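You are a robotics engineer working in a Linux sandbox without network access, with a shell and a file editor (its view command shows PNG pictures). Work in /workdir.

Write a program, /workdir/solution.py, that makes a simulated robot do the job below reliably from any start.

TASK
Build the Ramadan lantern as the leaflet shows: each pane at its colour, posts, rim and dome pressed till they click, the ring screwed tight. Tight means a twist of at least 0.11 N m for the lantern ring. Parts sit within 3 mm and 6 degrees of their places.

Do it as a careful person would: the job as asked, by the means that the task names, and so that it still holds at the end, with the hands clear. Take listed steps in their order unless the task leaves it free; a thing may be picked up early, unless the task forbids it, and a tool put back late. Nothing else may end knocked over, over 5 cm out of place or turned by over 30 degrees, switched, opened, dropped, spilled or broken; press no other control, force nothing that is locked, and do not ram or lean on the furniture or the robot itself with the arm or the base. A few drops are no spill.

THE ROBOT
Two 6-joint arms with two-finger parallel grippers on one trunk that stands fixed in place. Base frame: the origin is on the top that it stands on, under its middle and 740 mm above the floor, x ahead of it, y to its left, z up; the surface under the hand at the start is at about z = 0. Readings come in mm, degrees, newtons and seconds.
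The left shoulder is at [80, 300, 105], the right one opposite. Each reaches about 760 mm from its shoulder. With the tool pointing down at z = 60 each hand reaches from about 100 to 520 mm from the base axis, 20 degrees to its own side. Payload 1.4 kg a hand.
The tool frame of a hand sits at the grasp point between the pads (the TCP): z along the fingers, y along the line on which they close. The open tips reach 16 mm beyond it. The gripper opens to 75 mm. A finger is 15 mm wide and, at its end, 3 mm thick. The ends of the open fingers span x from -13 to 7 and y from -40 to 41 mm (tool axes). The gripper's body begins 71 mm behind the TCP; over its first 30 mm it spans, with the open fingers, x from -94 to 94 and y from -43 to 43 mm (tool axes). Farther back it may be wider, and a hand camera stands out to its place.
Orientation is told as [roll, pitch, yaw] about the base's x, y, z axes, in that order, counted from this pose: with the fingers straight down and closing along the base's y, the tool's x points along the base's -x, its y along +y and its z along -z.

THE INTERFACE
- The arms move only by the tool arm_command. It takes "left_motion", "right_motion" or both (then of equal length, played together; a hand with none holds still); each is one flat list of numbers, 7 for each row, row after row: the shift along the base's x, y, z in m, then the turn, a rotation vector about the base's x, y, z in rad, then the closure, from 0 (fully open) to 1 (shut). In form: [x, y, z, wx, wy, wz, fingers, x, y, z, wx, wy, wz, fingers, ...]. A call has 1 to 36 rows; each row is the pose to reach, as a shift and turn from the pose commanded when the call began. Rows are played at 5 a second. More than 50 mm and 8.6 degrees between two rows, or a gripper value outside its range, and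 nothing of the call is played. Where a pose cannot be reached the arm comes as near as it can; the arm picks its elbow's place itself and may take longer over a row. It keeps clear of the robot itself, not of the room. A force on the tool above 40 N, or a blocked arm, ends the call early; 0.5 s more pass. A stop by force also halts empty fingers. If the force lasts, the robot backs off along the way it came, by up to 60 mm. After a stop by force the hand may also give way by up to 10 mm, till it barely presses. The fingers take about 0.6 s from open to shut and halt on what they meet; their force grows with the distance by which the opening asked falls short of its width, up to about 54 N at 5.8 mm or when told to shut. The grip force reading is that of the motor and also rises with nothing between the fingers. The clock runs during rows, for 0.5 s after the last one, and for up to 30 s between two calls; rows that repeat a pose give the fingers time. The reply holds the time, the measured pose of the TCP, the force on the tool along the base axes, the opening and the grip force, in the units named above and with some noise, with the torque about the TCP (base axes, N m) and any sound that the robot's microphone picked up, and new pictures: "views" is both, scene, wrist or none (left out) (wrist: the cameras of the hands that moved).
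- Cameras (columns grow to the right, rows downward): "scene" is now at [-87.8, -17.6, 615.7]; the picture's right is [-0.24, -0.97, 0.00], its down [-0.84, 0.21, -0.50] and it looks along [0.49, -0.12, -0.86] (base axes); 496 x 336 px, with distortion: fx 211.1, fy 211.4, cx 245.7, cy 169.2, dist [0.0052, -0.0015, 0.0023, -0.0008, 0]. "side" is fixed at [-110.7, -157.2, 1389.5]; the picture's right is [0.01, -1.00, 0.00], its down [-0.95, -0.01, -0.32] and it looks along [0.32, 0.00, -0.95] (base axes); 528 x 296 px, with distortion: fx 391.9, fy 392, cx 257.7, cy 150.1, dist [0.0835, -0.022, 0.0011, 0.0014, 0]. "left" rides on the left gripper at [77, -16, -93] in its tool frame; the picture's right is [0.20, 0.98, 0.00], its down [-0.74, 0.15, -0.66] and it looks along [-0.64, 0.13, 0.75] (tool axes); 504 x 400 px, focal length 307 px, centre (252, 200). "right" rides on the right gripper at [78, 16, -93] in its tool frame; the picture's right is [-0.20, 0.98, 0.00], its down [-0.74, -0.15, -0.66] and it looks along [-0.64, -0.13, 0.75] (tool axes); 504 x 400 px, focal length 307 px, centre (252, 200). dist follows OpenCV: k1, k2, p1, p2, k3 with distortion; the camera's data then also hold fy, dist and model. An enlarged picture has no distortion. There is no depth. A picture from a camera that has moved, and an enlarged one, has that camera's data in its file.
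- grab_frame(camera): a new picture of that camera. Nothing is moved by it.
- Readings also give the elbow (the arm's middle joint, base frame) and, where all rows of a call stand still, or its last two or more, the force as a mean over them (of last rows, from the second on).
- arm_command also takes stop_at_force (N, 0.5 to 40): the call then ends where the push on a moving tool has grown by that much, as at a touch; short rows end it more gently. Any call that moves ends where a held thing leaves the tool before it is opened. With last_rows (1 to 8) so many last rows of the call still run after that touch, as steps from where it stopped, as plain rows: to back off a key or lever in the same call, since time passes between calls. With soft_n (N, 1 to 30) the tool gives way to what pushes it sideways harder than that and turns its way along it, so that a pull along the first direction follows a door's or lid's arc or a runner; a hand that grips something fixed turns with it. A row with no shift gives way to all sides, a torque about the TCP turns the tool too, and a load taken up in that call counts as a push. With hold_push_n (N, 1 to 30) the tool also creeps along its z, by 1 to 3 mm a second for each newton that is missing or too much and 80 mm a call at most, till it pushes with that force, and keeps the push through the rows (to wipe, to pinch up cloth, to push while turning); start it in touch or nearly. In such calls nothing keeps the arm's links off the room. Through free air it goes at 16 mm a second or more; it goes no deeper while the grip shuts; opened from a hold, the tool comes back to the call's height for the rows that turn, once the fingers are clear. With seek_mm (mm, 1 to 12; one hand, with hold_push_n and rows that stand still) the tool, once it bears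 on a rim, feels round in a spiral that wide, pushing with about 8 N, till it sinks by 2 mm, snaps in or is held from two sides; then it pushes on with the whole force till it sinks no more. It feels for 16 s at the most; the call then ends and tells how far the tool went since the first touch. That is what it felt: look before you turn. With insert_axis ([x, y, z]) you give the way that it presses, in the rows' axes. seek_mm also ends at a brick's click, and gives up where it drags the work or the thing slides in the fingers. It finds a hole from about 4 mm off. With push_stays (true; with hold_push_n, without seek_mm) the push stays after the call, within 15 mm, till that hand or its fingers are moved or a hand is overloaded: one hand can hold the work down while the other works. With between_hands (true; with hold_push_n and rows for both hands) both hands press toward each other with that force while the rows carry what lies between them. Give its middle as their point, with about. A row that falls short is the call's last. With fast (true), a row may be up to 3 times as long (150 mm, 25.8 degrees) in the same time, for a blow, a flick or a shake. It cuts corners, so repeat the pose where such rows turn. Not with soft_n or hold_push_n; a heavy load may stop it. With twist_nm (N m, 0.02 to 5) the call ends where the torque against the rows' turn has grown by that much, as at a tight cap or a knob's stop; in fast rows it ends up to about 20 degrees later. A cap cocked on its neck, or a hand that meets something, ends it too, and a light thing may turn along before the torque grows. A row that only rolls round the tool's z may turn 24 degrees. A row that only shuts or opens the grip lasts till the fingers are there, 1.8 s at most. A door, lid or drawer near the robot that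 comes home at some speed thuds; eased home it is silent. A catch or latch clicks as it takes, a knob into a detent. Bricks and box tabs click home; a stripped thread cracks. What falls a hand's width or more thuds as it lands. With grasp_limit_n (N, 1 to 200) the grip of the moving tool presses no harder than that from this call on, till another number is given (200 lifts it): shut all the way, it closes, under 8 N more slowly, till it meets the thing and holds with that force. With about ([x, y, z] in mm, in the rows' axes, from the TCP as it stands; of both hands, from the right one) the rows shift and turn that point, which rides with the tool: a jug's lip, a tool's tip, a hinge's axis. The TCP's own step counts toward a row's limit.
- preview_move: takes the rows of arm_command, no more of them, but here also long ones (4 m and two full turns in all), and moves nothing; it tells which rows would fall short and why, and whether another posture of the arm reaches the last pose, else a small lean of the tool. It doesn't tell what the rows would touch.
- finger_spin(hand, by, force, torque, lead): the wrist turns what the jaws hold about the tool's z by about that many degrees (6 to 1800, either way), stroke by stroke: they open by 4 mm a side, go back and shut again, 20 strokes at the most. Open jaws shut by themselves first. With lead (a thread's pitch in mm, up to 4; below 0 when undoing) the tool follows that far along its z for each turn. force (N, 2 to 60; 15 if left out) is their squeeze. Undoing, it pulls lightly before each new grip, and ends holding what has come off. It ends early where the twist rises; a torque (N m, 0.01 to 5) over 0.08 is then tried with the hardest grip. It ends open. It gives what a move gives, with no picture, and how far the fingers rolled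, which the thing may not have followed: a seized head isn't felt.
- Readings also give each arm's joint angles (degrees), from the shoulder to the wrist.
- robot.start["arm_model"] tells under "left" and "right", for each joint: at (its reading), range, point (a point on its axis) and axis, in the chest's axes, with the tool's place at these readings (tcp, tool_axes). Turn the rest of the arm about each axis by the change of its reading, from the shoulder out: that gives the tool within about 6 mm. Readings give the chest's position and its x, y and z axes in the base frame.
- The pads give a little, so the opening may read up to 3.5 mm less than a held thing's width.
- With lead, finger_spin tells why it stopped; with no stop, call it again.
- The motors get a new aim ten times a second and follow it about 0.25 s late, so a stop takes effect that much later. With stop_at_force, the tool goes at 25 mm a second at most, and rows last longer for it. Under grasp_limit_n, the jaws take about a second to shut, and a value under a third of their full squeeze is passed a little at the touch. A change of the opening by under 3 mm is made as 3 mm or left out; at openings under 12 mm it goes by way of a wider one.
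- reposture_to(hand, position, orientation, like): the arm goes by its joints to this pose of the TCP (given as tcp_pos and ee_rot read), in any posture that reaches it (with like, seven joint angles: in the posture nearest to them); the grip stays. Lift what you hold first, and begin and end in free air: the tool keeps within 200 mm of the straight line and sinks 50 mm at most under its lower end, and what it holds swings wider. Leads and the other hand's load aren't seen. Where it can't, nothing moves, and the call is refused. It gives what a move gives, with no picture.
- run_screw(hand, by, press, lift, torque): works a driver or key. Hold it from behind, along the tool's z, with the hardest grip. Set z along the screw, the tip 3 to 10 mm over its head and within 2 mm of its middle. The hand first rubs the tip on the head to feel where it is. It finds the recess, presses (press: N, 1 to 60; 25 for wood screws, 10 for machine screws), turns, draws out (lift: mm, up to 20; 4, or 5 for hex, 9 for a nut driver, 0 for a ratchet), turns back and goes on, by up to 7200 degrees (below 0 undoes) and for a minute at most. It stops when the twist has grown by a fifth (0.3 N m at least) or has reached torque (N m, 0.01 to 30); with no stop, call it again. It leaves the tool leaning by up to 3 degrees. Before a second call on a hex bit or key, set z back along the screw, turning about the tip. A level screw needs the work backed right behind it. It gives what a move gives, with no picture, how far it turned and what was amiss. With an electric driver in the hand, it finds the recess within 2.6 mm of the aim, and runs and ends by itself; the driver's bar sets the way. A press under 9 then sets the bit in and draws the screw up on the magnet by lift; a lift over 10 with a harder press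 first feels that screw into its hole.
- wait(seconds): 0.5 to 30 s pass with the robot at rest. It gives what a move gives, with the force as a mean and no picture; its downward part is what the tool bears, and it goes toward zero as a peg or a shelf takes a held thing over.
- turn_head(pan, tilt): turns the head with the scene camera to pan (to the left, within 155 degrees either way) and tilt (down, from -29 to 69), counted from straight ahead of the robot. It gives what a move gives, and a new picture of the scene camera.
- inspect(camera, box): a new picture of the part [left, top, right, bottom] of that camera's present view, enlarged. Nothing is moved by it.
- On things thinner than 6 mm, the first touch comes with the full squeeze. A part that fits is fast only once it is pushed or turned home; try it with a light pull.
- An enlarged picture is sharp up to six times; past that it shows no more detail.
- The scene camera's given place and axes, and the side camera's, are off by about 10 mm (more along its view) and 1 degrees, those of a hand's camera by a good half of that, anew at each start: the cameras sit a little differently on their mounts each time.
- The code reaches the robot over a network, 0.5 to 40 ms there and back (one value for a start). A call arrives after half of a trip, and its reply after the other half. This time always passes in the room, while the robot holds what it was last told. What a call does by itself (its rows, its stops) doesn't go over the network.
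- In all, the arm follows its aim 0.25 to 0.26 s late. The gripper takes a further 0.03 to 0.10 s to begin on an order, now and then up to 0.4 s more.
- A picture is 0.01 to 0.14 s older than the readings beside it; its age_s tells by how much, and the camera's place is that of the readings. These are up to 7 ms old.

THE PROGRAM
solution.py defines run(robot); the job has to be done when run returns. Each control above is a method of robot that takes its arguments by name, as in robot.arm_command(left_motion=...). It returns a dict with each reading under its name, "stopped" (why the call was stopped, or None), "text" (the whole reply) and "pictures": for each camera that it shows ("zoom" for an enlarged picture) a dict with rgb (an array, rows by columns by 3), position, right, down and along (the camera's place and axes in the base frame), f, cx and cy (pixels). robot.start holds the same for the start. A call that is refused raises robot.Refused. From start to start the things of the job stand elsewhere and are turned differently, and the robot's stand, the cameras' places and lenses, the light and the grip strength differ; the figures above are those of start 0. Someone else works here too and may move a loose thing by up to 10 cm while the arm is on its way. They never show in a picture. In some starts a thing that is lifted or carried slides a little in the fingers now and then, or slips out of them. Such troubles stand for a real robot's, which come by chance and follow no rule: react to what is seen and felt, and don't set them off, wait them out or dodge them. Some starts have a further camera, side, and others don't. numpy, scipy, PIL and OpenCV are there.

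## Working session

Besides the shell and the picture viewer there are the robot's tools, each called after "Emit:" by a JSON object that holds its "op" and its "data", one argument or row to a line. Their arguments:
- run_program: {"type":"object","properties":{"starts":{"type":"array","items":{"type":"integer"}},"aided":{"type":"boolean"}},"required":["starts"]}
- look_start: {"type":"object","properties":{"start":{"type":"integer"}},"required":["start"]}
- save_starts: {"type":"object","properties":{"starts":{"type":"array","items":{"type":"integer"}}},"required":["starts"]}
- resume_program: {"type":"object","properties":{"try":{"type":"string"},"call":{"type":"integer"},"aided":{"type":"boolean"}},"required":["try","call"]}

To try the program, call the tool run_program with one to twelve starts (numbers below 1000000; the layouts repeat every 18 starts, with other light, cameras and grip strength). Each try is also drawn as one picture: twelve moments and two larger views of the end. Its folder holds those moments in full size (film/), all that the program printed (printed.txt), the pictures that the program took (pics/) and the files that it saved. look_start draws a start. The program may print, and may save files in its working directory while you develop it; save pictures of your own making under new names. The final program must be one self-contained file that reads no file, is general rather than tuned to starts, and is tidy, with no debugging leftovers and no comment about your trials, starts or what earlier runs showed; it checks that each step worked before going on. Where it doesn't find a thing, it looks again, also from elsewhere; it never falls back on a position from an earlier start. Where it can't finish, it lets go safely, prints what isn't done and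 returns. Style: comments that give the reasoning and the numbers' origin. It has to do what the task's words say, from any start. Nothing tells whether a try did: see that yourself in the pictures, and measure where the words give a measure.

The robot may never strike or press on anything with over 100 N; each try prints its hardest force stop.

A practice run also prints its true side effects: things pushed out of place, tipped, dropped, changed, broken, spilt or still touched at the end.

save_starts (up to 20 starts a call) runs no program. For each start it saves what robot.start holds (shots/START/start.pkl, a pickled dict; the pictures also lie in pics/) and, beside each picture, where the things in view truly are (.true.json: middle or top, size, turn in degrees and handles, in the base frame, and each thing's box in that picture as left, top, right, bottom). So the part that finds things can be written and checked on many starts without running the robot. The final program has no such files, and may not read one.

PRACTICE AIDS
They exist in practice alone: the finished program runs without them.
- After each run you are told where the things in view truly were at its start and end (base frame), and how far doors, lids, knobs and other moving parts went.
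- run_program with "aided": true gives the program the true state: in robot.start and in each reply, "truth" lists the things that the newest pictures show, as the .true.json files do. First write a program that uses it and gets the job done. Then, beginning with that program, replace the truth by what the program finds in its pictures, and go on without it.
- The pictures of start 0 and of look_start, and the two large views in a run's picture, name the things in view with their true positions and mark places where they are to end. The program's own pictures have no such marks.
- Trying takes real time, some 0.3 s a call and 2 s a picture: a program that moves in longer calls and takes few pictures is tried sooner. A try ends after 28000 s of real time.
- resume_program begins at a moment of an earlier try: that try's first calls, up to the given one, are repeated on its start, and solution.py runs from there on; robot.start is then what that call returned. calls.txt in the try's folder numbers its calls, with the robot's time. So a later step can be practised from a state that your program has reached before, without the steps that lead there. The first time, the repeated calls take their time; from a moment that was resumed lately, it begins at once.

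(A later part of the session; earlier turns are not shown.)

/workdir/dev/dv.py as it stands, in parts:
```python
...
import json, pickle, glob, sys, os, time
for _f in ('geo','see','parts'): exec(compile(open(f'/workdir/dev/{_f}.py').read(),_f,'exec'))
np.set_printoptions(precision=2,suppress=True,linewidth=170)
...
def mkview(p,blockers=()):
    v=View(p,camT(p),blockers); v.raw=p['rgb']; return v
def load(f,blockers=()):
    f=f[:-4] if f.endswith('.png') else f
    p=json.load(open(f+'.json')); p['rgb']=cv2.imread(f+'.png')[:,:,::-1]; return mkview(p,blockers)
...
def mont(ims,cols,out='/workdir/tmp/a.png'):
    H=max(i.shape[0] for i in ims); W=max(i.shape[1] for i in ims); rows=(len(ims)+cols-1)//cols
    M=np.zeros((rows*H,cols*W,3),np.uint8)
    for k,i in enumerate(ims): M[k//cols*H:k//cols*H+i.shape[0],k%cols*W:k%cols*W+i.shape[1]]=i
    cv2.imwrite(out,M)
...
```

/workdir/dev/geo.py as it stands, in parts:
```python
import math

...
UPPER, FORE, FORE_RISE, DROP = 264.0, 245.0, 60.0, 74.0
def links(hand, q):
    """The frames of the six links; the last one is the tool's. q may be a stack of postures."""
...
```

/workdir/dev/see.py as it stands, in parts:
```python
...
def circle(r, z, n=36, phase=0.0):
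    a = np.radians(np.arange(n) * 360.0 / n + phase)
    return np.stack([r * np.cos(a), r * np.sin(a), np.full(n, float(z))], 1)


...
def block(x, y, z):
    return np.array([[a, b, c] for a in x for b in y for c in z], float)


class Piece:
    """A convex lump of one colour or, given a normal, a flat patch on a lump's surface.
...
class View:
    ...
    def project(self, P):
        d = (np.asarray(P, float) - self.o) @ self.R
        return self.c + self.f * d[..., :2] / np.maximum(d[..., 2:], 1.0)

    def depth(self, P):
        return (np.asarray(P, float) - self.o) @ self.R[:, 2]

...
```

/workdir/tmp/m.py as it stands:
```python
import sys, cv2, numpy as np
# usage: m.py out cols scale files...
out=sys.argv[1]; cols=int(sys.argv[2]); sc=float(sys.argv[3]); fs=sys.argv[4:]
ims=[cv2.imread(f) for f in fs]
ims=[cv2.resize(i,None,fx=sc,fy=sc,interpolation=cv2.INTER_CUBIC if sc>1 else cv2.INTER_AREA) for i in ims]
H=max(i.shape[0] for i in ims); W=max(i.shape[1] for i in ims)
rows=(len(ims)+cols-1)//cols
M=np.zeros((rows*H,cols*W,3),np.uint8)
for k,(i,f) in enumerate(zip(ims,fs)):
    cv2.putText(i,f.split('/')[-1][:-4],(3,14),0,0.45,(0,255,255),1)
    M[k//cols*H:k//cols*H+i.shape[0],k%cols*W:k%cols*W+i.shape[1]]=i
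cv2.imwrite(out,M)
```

View /workdir/tmp/a.png

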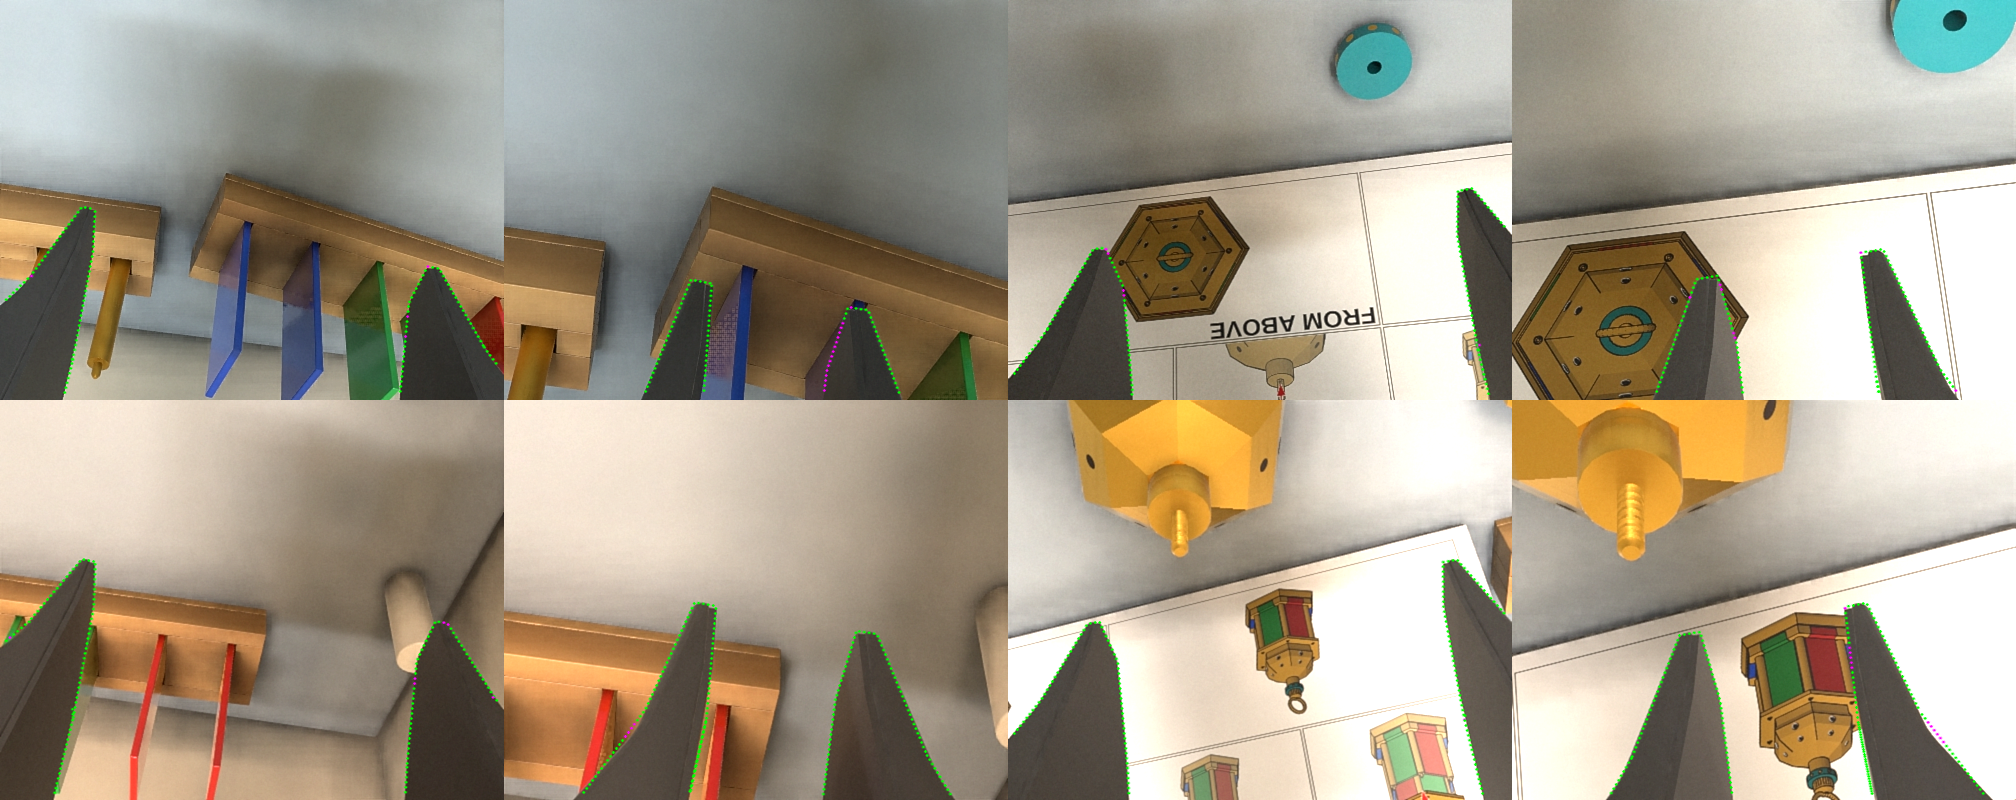

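```bash
cd /workdir && cat > dev/body.py <<'E'
# ---------------------------------------------------------------- the robot's own shape
# Measured in its pictures, in tool axes. A finger is a right-angled plate: its straight edge faces the
# camera at x = 7, its end is 12 mm wide at z = 16, and its far edge slopes away at about 45 degrees.

TIP = 16.0
FULL_OPENING = 75.0
CAMERA = {'left': np.array([77.0, -16.0, -93.0]), 'right': np.array([78.0, 16.0, -93.0])}


@functools.lru_cache(200)
def hand_model(opening):
    end = [(7, 0, TIP), (7, 2.8, TIP), (-4.6, 0, TIP), (-4.6, 2, TIP)]
    pad = [(7, 0, -7.7), (7, 6.85, -7.7), (-20.6, 0, -3), (-20.6, 2, -3)]
    neck = [(7, 2.4, -30), (7, 14, -30), (-46, 2.4, -30), (-46, 3, -30)]
    root = [(7, 3, -52), (7, 34, -52), (-92, 3, -42), (-92, 20, -52)]
    model = [Piece('dark', [(x, side * (y + opening / 2 + 0.1), z) for x, y, z in points], rough=rough)
             for side in (1, -1) for points, rough in ((end + pad, False), (pad + neck, False), (neck + root, True))]
    return model + [Piece('dark', block((-95, 12), (-43, 43), (-85, -48)), rough=True)]


# The rest of the arm as boxes for the pictures, and as balls (x, y, z, radius) for keeping clear.
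LINK_BOXES = [[Piece(None, block(*size), rough=True) for size in sizes] for sizes in (
    [((-60, 65), (-60, 60), (-105, 45))],
    [((-42, 42), (-48, 48), (-40, UPPER + 40))],
    [((-105, 40), (-58, 58), (-45, 90)), ((-100, -20), (-42, 42), (0, FORE + 40))],
    [((-82, 35), (-38, 38), (-30, 112))],
    [],
    [((-76, -12), (-32, 32), (-190, -85))])]
LINK_BALLS = [np.array(balls, float) for balls in (
    [(0, 0, -60, 58), (10, 0, 0, 60)],
    [(0, 0, z, 42) for z in (55, 110, 165, 215)],
    [(0, 0, 0, 58), (-55, 0, 35, 56)] + [(-60, 0, z, 42) for z in (95, 145, 195, 245)],
    [(-45, 0, 30, 36), (-47, 0, 76, 38), (0, 0, 45, 34)])]


@functools.lru_cache(200)
def hand_balls(hand, opening):
    balls = []
    for z, thick, far in ((14.5, 3, -6), (10, 3.8, -10), (4.5, 4.8, -15), (-2, 6, -21), (-10, 8, -28),
                          (-20, 11, -37), (-31, 15, -52), (-44, 24, -92)):
        r = thick / 2
        balls += [(x, side * (opening / 2 + r), z, r) for x in np.linspace(7 - r, far + r, 5) for side in (1, -1)]
    balls += [(x, y, -68, 17) for x in (-78, -54, -30, -5) for y in (-26, 0, 26)]
    balls += [(x, y, -55, 5) for x in (-90, -66, -42, -18, 7) for y in (-38, 38)]
    balls += [(x, y, -55, 5) for x in (-90, 7) for y in (-19, 0, 19)]
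    balls += [(-44, 0, z, 32) for z in (-105, -135, -165)]
    y = CAMERA[hand][1]
    return np.array(balls + [(5, y / 4, -112, 13), (30, y / 2, -110, 13), (55, y, -107, 13), (85, y, -102, 24)])


def arm_blockers(hand, q, opening):
    frames = links(hand, q)
    return list(zip(LINK_BOXES, frames)) + [(hand_model(round(opening)), frames[5])]


def arm_balls(hand, q, opening, load=None):
    """Centres (postures x balls x 3) and radii of the arm, the hand and, last, what it holds."""
    frames = links(hand, np.atleast_2d(q))
    tool = hand_balls(hand, round(opening))
    sets = LINK_BALLS + [tool if load is None else np.vstack([tool, load])]
    centres = [b[:, :3] @ np.swapaxes(T[:, :3, :3], 1, 2) + T[:, None, :3, 3]
               for b, T in zip(sets, frames[:4] + frames[5:])]
    return np.concatenate(centres, 1), np.concatenate([b[:, 3] for b in sets])


E
sed -i 's/^import math/import functools\nimport math/' dev/geo.py; sed -i "s/('geo','see','parts')/('geo','see','body','parts')/" dev/dv.py
cat > tmp/an9.py <<'E'
exec(open('dev/dv.py').read())
ims=[]
def ov(v,qs,w=75):
    im=np.clip(v.raw[:,:,::-1]*1.6,0,255).astype(np.uint8).copy()
    for h,q in qs.items():
        C,r=arm_balls(h,q,w)
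        for c,rr in zip(C[0],r):
            d=v.depth(c)
            if d>60 and rr>4: cv2.circle(im,tuple(np.round(v.project(c)).astype(int)),int(rr*v.f/d),(0,255,0),1,cv2.LINE_AA)
    return im
for st in (12,13):
    log=pickle.load(open(f'runs/014_start{st}/log.pkl','rb'))
    for i in (3,5,8,-1): ims.append(ov(mkview(log[i]['pic']),log[i]['q']))
mont(ims,4)
E
python3 tmp/an9.py; python3 tmp/m.py tmp/b.png 4 1 runs/008_start0/pics/0{07,08,11,12}_zoom.png
```

```text
(no output)
```

View /workdir/tmp/a.png

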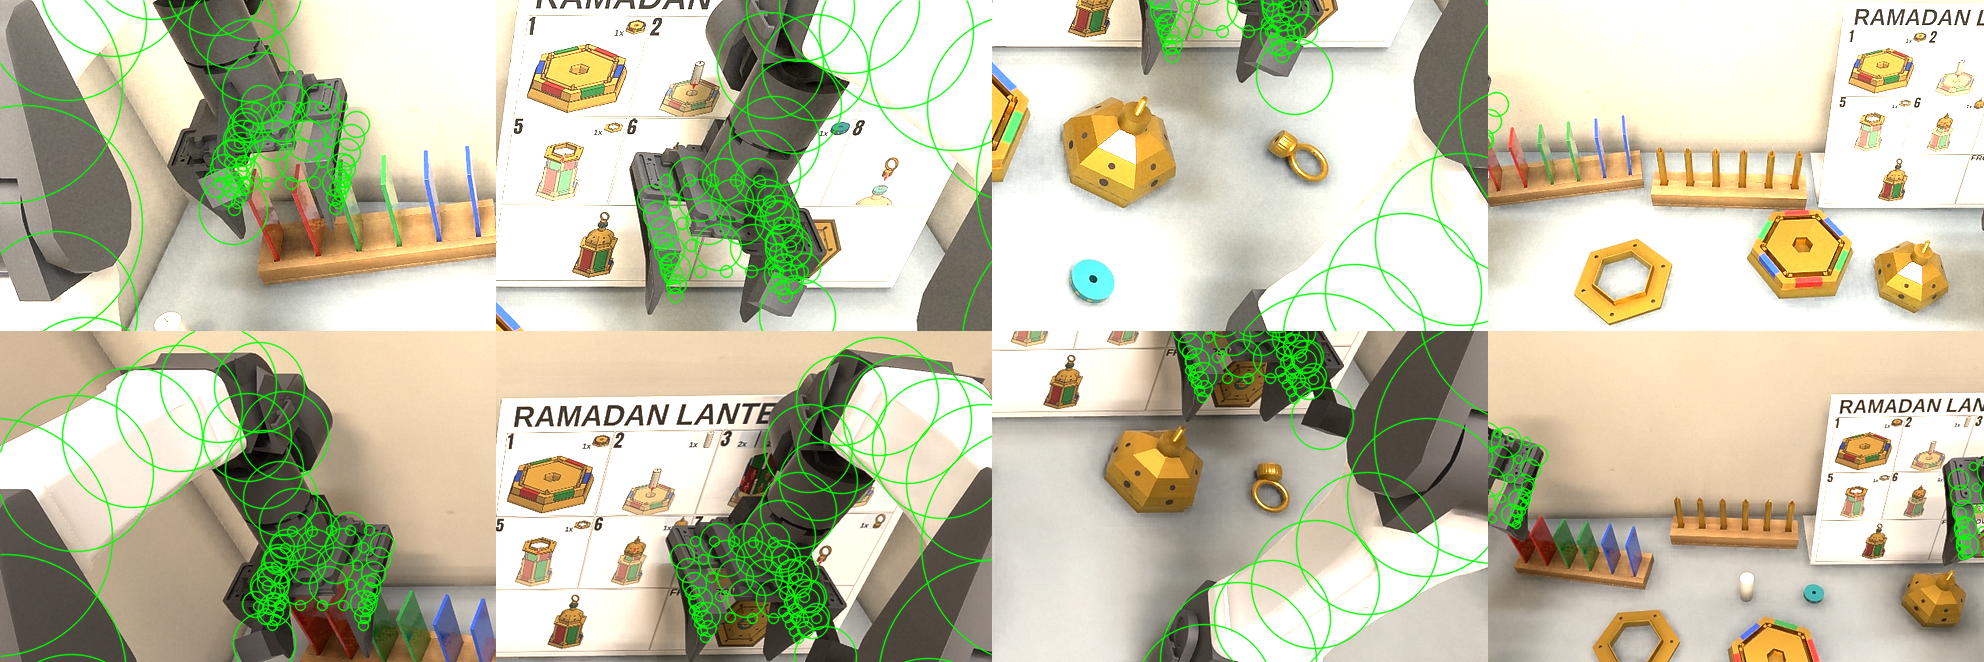

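```bash
cd /workdir; ls; ls dev tmp runs; cat dev/geo.py
```

```text
dev
pics
runs
shots
solution.py
start0
tmp
dev:
body.py
dv.py
geo.py
kin.py
parts.py
see.py
t1.py
t2.py
t3.py
t4.py
t5.py
t6.py
t7.py
t8.py
t9.py
x0.py
x1.py

runs:
002_start0
003_start0
004_start0
005_start0
006_start12
007_start9
008_start0
009_start0
010_start6
011_start10
012_start0
012_start11
012_start5
013_start1
014_start10
014_start12
014_start13
014_start15
014_start17
014_start3
014_start4
014_start7

tmp:
a.png
an1.py
an2.py
an3.py
an4.py
an5.py
an6.py
an7.py
an8.py
an9.py
b.png
ba.py
cal.pkl
cal2.pkl
col.py
f.py
k.py
k2.py
m.py
mont.py
o.txt
scene0.png
scene1.png
side0.png
side1.png
t.py
top.py
import functools
import math

import cv2
import numpy as np
from scipy.optimize import least_squares
from scipy.spatial import ConvexHull
from scipy.spatial.transform import Rotation as Rot

# ---------------------------------------------------------------- poses (mm, degrees, 4 x 4 matrices)

X, Y, Z = np.eye(3)


def shifted(x=0.0, y=0.0, z=0.0):
    T = np.zeros(np.broadcast(x, y, z).shape + (4, 4)) + np.eye(4)
    T[..., 0, 3], T[..., 1, 3], T[..., 2, 3] = x, y, z
    return T


def about(i, j, degrees):
    a = np.radians(degrees)
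    T = np.zeros(np.shape(a) + (4, 4)) + np.eye(4)
    T[..., i, i] = T[..., j, j] = np.cos(a)
    T[..., j, i] = np.sin(a)
    T[..., i, j] = -T[..., j, i]
    return T


def rx(a):
    return about(1, 2, a)


def ry(a):
    return about(2, 0, a)


def rz(a):
    return about(0, 1, a)


def pose(R=None, p=(0, 0, 0)):
    T = shifted(*p)
    if R is not None:
        T[:3, :3] = R[:3, :3]
    return T


def inv(T):
    return pose(T[:3, :3].T, -T[:3, :3].T @ T[:3, 3])


def apply(T, P):
    return np.asarray(P, float) @ T[:3, :3].T + T[:3, 3]


def turn(w):
    return Rot.from_rotvec(w).as_matrix()


def turn_between(A, B):
    """Rotation vector (rad, base axes) that takes the axes of A to those of B."""
    return Rot.from_matrix(B[:3, :3] @ A[:3, :3].T).as_rotvec()


def small(x):
    """The pose of a shift (mm) and a rotation vector (degrees)."""
    return pose(turn(np.radians(x[3:6])), x[:3])


def sixes(T):
    return np.r_[T[:3, 3], Rot.from_matrix(T[:3, :3]).as_rotvec(degrees=True)]


def norm(v):
    return float(np.linalg.norm(v))


def unit(v):
    return np.asarray(v, float) / max(norm(v), 1e-12)


def wrap(a, period=360.0):
    return (a + period / 2) % period - period / 2


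def heading(v):
    return math.degrees(math.atan2(v[1], v[0]))


def angle(a, b):
    return math.degrees(math.acos(np.clip(unit(a) @ unit(b), -1, 1)))


def ramp(x, lo, hi):
    return np.clip((x - lo) / (hi - lo), 0, 1)


# ---------------------------------------------------------------- the arms' kinematics
# Lengths and ranges are those of robot.start["arm_model"]. The angles are counted so that both arms
# share one chain: turn, shoulder, elbow, wrist pitch, wrist lean (0 in mid range) and roll.

SIDE = {'left': 1.0, 'right': -1.0}
LIMITS = np.array([[-148, 148], [-88, 118], [20, 175], [-88, 88], [-88, 88], [-118, 118.0]])
DOWN = ry(180.0)
WRIST = np.array([-44.0, 0.0, -166.3])
UPPER, FORE, FORE_RISE, DROP = 264.0, 245.0, 60.0, 74.0


def links(hand, q):
    """The frames of the six links; the last one is the tool's. q may be a stack of postures."""
    q = np.asarray(q, float)
    a = shifted(60, 300 * SIDE[hand], 105) @ rz(q[..., 0])
    b = a @ shifted(20) @ ry(q[..., 1])
    c = b @ shifted(z=UPPER) @ ry(q[..., 2])
    d = c @ shifted(-FORE_RISE, 0, FORE) @ ry(q[..., 3])
    e = d @ shifted(z=DROP) @ DOWN @ rx(q[..., 4])
    return a, b, c, d, e, e @ rz(q[..., 5]) @ DOWN @ shifted(*-WRIST)


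def fk(hand, q):
    return links(hand, q)[5]


def ik(hand, T):
    """Joint angles for a tool pose or a stack of them; out of reach the elbow comes out beyond its range."""
    w = T[..., :3, 3] + T[..., :3, :3] @ WRIST - [60, 300 * SIDE[hand], 105]
    q1 = np.degrees(np.arctan2(w[..., 1], w[..., 0]))
    M = rz(-q1) @ T @ DOWN
    pitch = np.arctan2(M[..., 0, 2], M[..., 2, 2])
    r = np.hypot(w[..., 0], w[..., 1]) - 20 + DROP * np.sin(pitch)
    h = w[..., 2] + DROP * np.cos(pitch)
    fore = math.hypot(FORE, FORE_RISE)
    bend = np.arccos(np.clip((r * r + h * h - UPPER ** 2 - fore ** 2) / (2 * UPPER * fore), -1, 1))
    q2 = np.arctan2(r, h) - np.arctan2(fore * np.sin(bend), UPPER + fore * np.cos(bend))
    q3 = bend + math.atan2(FORE_RISE, FORE)
    rest = [q2, q3, math.pi + pitch - q2 - q3, np.arcsin(np.clip(-M[..., 1, 2], -1, 1)),
            np.arctan2(M[..., 1, 0], M[..., 1, 1])]
    return np.stack([q1] + [np.degrees(a) for a in rest], -1)


def margin(q):
    return np.minimum(q - LIMITS[:, 0], LIMITS[:, 1] - q).min(-1)


def jacobian(hand, q):
    """Shift of the TCP (mm) and turn of the tool (rad) for one radian of each joint."""
    frames = links(hand, q)
    tcp = frames[5][:3, 3]
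    axes = [frames[0][:3, 2]] + [f[:3, 1] for f in frames[1:4]] + [frames[4][:3, 0], frames[4][:3, 2]]
    points = [f[:3, 3] for f in frames[:5]] + [frames[4][:3, 3]]
    return np.array([np.r_[np.cross(a, tcp - p), a] for a, p in zip(axes, points)]).T
```

```bash
cd /workdir; cat dev/see.py
```

```text
# ---------------------------------------------------------------- shapes

def circle(r, z, n=36, phase=0.0):
    a = np.radians(np.arange(n) * 360.0 / n + phase)
    return np.stack([r * np.cos(a), r * np.sin(a), np.full(n, float(z))], 1)


def lathe(profile, n=36):
    return np.vstack([circle(r, z, n) for r, z in profile])


def block(x, y, z):
    return np.array([[a, b, c] for a in x for b in y for c in z], float)


class Piece:
    """A convex lump of one colour or, given a normal, a flat patch on a lump's surface.

    A rough piece covers what lies behind it, but its outline is not good enough to measure by."""

    def __init__(self, colour, points, normal=None, rough=False):
        self.colour, self.points, self.normal, self.rough = colour, np.asarray(points, float), normal, rough
        self.faces = None

    def placed(self, T):
        normal = None if self.normal is None else T[:3, :3] @ self.normal
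        return Piece(self.colour, apply(T, self.points), normal, self.rough)

    def hides(self, eye, points, grow):
        """Whether the lump, grown by so many mm, lies between the eye and each of the points."""
        if self.faces is None:
            self.faces = np.unique(ConvexHull(self.points).equations.round(5), axis=0)
        height = self.faces[:, :3] @ eye + self.faces[:, 3] - grow
        rate = (points - eye) @ self.faces[:, :3].T
        t = -height / np.where(rate == 0, 1e-9, rate)
        enter = np.where(rate < 0, t, 0).max(1)
        return enter < np.minimum(np.where(rate >= 0, t, 1).min(1), 1)


def hidden(eye, points, blockers, grow=1.0):
    """Which of the points this eye cannot see for the blockers, a list of (pieces, pose)."""
    out = np.zeros(len(points), bool)
    for pieces, T in blockers:
        back = inv(T)
        origin, local = apply(back, eye), apply(back, points)
        for q in pieces:
            if q.normal is None:
                out |= q.hides(origin, local, grow)
    return out


# ---------------------------------------------------------------- pictures

def pale(u, v):
    return ramp(-np.abs(u - 0.08), -0.26, -0.17) * ramp(-np.abs(v - 0.1), -0.36, -0.25)


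# How much a pixel looks like each material, from u = ln(R/G), v = ln(G/B) and l = ln(brightness), all
# counted from the table's own grey. Brass has u 0.3 and v 0.9, wood 0.3 and 0.45; wax and the walls
# are only 0.2 warmer (u + v) than the table, and the leaflet's paper 0.12.
MATERIALS = {
    'gold': lambda u, v, l: ramp(v + 0.4 * u, 0.38, 0.78) * ramp(u, -0.35, -0.1) * ramp(v - u, -0.5, -0.1),
    'brass': lambda u, v, l: ramp(v - 0.5 * u, 0.3, 0.55) * ramp(u, -0.35, -0.1),
    'wood': lambda u, v, l: ramp(u + v, 0.25, 0.6) * ramp(u, 0.05, 0.15) * ramp(-np.abs(v - u - 0.15), -0.6, -0.3),
    'red': lambda u, v, l: ramp(u - 0.6 * v, 0.1, 0.7),
    'green': lambda u, v, l: ramp(-u, -0.02, 0.5) * ramp(v, 0.05, 0.3),
    'blue': lambda u, v, l: ramp(-v - 0.4 * u, 0.12, 0.7),
    'teal': lambda u, v, l: ramp(-u, 0.15, 0.5) * ramp(v, -0.5, -0.3) * ramp(-v, -0.45, -0.25),
    'wax': lambda u, v, l: ramp(u + v, -0.03, 0.2) * pale(u, v) * ramp(l, -1.1, -0.7),
    'white': lambda u, v, l: ramp(l, -0.3, 0.7) * pale(u, v),
    'paper': lambda u, v, l: ramp(u + v + 0.15 * l, 0.0, 0.16) * pale(u, v) * ramp(l, -0.8, -0.4),
    'dark': lambda u, v, l: ramp(-l, -0.1, 1.1) * ramp(-np.abs(u) - np.abs(v), -0.8, -0.5),
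}
TABLE_SPOTS = block(np.arange(80, 420, 10), np.arange(-400, 400, 10), (0,))


class View:
    """One picture with its camera; T is that camera's pose, and the arms in it are its blockers."""

    def __init__(self, pic, T, blockers=(), grey=(0.04, 0.05, 4.9)):
        self.place(T)
        self.blockers = list(blockers)
        self.f, self.c = float(pic['f']), np.array([pic['cx'], pic['cy']], float)
        self.rgb = cv2.GaussianBlur(np.asarray(pic['rgb'], np.float32), (0, 0), 0.8)
        self.h, self.w = self.rgb.shape[:2]
        logs = np.log(self.rgb + 3.0)
        uvl = np.dstack([logs[..., 0] - logs[..., 1], logs[..., 1] - logs[..., 2], logs.mean(2)])
        spots = self.project(TABLE_SPOTS)
        spots = spots[self.inside(spots)]
        seen = sample(uvl, spots) if len(spots) else np.zeros((0, 3))
        seen = seen[(np.abs(seen[:, :2] - 0.05).max(1) < 0.17) & (seen[:, 2] > 4.35)]
        self.grey = np.median(seen, 0) if len(seen) > 40 else np.array(grey)
        self.uvl = (uvl - self.grey).astype(np.float16)
        self.maps = {}

    def place(self, T):
        self.T, self.o, self.R = T, T[:3, 3], T[:3, :3]

    def map(self, colour):
        if colour not in self.maps:
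            self.maps[colour] = MATERIALS[colour](*np.moveaxis(self.uvl.astype(np.float32), 2, 0)).astype(np.float32)
        return self.maps[colour]

    def project(self, P):
        d = (np.asarray(P, float) - self.o) @ self.R
        return self.c + self.f * d[..., :2] / np.maximum(d[..., 2:], 1.0)

    def depth(self, P):
        return (np.asarray(P, float) - self.o) @ self.R[:, 2]

    def inside(self, uv, border=2):
        return (uv[..., 0] > border) & (uv[..., 0] < self.w - 1 - border) & \
               (uv[..., 1] > border) & (uv[..., 1] < self.h - 1 - border)

    def mask(self, clouds, grow=0):
        """Where the convex hulls of these point clouds lie in the picture."""
        m = np.zeros((self.h, self.w), np.uint8)
        for P in clouds:
            P = P[self.depth(P) > 5]
            if len(P) > 2:
                hull = cv2.convexHull(np.clip(self.project(P), -2e4, 2e4).astype(np.float32))
                cv2.fillConvexPoly(m, np.round(hull * 8).astype(np.int32), 1, shift=3)
        if grow >= 1:
            k = 2 * int(grow) + 1
            m = cv2.dilate(m, cv2.getStructuringElement(cv2.MORPH_ELLIPSE, (k, k)))
        return m


def sample(image, uv):
    flat = np.asarray(uv, np.float32).reshape(-1, 2)
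    grid = np.resize(flat, (len(flat) // 512 + 1, 512, 2))     # remap takes no side over 32767
    out = cv2.remap(image, grid[..., 0], grid[..., 1], cv2.INTER_LINEAR, borderMode=cv2.BORDER_REPLICATE)
    return out.reshape((-1,) + image.shape[2:])[:len(flat)].reshape(np.shape(uv)[:-1] + image.shape[2:])


def outline(view, model, T, blockers=(), spacing=5.0):
    """Points (in the part's frame) on the borders of the model's colours as this view sees them.

    Returns the points, their outward normals in the picture and their colours."""
    eye = apply(inv(T), view.o)
    pieces = [q for q in model if q.normal is None or q.normal @ unit(eye - q.points.mean(0)) > 0.1]
    world = [apply(T, q.points) for q in pieces]
    own = {c: view.mask([P for q, P in zip(pieces, world) if q.colour == c]) for c in {q.colour for q in pieces}}
    patches = view.mask([P for q, P in zip(pieces, world) if q.normal is not None], 3)
    points, normals, colours = [np.zeros((0, 3))], [np.zeros((0, 2))], []
    for q, P in zip(pieces, world):
        depth = view.depth(P)
        if q.rough or depth.min() < 8:
            continue
        uv = view.project(P)
        ring = cv2.convexHull(uv.astype(np.float32), returnPoints=False).ravel()
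        nxt = np.roll(ring, -1)
        side = uv[nxt] - uv[ring]
        length = np.maximum(np.linalg.norm(side, axis=1), 1e-9)
        ends = np.cumsum(length)
        step = np.clip(ends[-1] / 24, 2.0, max(spacing, ends[-1] / 2000))
        s = np.arange(step / 2, ends[-1], step)
        k = np.searchsorted(ends, s)
        a = 1 - (ends[k] - s) / length[k]
        i, j = ring[k], nxt[k]
        b = (a * depth[i] / (a * depth[i] + (1 - a) * depth[j]))[:, None]
        at = uv[i] + a[:, None] * side[k]
        n = np.stack([side[k, 1], -side[k, 0]], 1) / length[k, None]
        n *= np.sign(np.sum(n * (at - uv.mean(0)), 1))[:, None]
        keep = view.inside(at, 5)
        at, n, spots = at[keep], n[keep], ((1 - b) * q.points[i] + b * q.points[j])[keep]
        px, out = np.round(at).astype(int), np.round(at + 2.5 * n).astype(int)
        keep = own[q.colour][out[:, 1], out[:, 0]] == 0
        if q.normal is None:
            keep &= patches[px[:, 1], px[:, 0]] == 0
        points.append(spots[keep])
        normals.append(n[keep])
        colours += [q.colour] * int(keep.sum())
    points = np.vstack(points)
    keep = ~hidden(view.o, apply(T, points[:, :3]), view.blockers + list(blockers))
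    keep &= ~hidden(eye, points[:, :3], [(model, np.eye(4))], -0.6)
    return points[keep], np.vstack(normals)[keep], np.array(colours, object)[keep]


def find_edges(view, uv, n, colours, reach):
    """Along each normal, how far off the material really ends (px), and how clearly (0 to 1)."""
    reach = int(math.ceil(reach))
    s = np.arange(-reach - 3, reach + 4)
    along = np.stack([-n[:, 1], n[:, 0]], 1)
    grid = uv[:, None, None] + s[None, :, None, None] * n[:, None, None] \
        + np.array([-1.5, 0, 1.5])[None, None, :, None] * along[:, None, None]
    m = np.zeros(grid.shape[:2], np.float32)
    for c in set(colours):
        m[colours == c] = sample(view.map(c), grid[colours == c]).mean(2)
    step = (m[:, :-6] + m[:, 1:-5] + m[:, 2:-4] - m[:, 4:-2] - m[:, 5:-1] - m[:, 6:]) / 3
    step[~view.inside(grid[:, 3:-3, 1], 3)] = 0
    best = np.argmax(step * (1 - 0.4 * (s[3:-3] / reach) ** 2), 1)
    clear = step[np.arange(len(uv)), best]
    off = s[3:-3][best].astype(float)
    # The fine place comes from the plain colours, where blur is symmetric.
    t = np.arange(-4, 4.5, 0.5)
    for _ in range(2):
        rgb = sample(view.rgb, uv[:, None] + (off[:, None] + t)[..., None] * n[:, None])
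        a, b = rgb[:, :3].mean(1), rgb[:, -3:].mean(1)
        share = np.einsum('ijk,ik->ij', rgb[:, 3:-3] - b[:, None], a - b) / (np.sum((a - b) ** 2, 1)[:, None] + 1e-3)
        off += np.clip(0.5 * (np.clip(share, 0, 1) - 0.5).sum(1), -1.0, 1.0)
    return off, clear


def best_shift(view, uv, n, colours, radius, blur):
    """The shift of the whole outline (px) at which most of it lies on its material's border."""
    step = max(1.0, blur / 1.5, radius / 30)
    g = np.arange(-radius, radius + step, step)
    shifts = np.stack(np.meshgrid(g, g), -1).reshape(-1, 2)
    score = np.zeros(len(shifts))
    every = max(1, len(uv) // 150)
    uv, n, colours = uv[::every], n[::every], colours[::every]
    for c in set(colours):
        m = cv2.GaussianBlur(view.map(c), (0, 0), blur / 1.5)
        at, d = uv[colours == c][:, None] + shifts, blur * n[colours == c][:, None]
        score += np.clip(sample(m, at - d) - sample(m, at + d), 0, 1).sum(0)
    score *= 1 - 0.25 * np.sum(shifts ** 2, 1) / radius ** 2
    return shifts[np.argmax(score)]


class Fit:
    """A fitted pose, the share and number of outline points that lie on true edges, and its covariance."""

    def __init__(self, T, share, count, cov):
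        self.T, self.share, self.count, self.cov = T, share, count, cov

    def good(self, share=0.5, count=25):
        return self.share >= share and self.count >= count


def fit(views, model, guess, shift=10.0, tilt=3.0, search=0.0, pivot=(0, 0, 0), blockers=(), reach=3.0):
    """Move the model from its guessed pose until its outline lies on the edges in the views.

    shift (mm) and tilt (degrees) tell how far the guess may be off, along and about the part's own
    axes at the pivot; search (mm) is how far to look for it as a whole, reach (mm) for each edge."""
    pivot = np.array(pivot, float)
    sigma = np.concatenate([np.broadcast_to(shift, 3), np.radians(np.broadcast_to(tilt, 3))])
    middle = np.vstack([q.points for q in model]).mean(0)
    scale = [v.f / max(v.depth(apply(guess, middle)), 60.0) for v in views]

    def posed(x):
        R = turn(x[3:])
        return guess @ pose(R, x[:3] + pivot - R @ pivot)

    def solve(x, data, width):
        for _ in range(4):
            H, g = np.diag(sigma ** -2.0), -x / sigma ** 2
            T = posed(x)
            for view, spots, n, target, weight, k in data:
                P = apply(T, spots)
                d = (P - view.o) @ view.R
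                r = np.sum((target - view.project(P)) * n, 1)
                dP = view.f / d[:, 2:] * (np.c_[n, -np.sum(n * d[:, :2], 1) / d[:, 2]] @ view.R.T) @ guess[:3, :3]
                J = np.c_[dP, np.cross((spots - pivot) @ turn(x[3:]).T, dP)]
                # Neighbouring points share their errors, so each counts as if it were good to 1.5 px only.
                w = weight / (1 + (r / max(0.6, width * k)) ** 2) ** 2 / 1.5 ** 2
                H, g = H + J.T @ (J * w[:, None]), g + J.T @ (w * r)
            dx = np.linalg.solve(H, g)
            x = np.r_[x[:3] + dx[:3], Rot.from_matrix(turn(dx[3:]) @ turn(x[3:])).as_rotvec()]
        return x, H

    x, H = np.zeros(6), np.diag(sigma ** -2.0)
    if search:
        view, k = views[0], scale[0]
        spots, n, colours = outline(view, model, guess, blockers)
        if len(spots) > 5:
            uv = view.project(apply(guess, spots))
            move = best_shift(view, uv, n, colours, search * k, max(1.5, 0.6 * reach * k))
            x, H = solve(x, [(view, spots, n, uv + move, 0.2, k)], 1e3)
    share, count = 0.0, 0
    for part in (1.0, 1.0, 0.6, 0.35, 0.2, 0.0):
        T, data, total, count = posed(x), [], 0, 0
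        for view, k in zip(views, scale):
            spots, n, colours = outline(view, model, T, blockers)
            if len(spots):
                uv = view.project(apply(T, spots))
                off, clear = find_edges(view, uv, n, colours, max(3.0, reach * part * k))
                data.append((view, spots, n, uv + off[:, None] * n, ramp(clear, 0.1, 0.35), k))
                total += len(spots)
                count += int(np.sum((clear > 0.17) & (np.abs(off) < max(1.2, 0.4 * k))))
        x, H = solve(x, data, max(0.7 * reach * part, 0.25))
        share = count / max(total, 1)
    return Fit(posed(x), share, count, np.linalg.inv(H))
```

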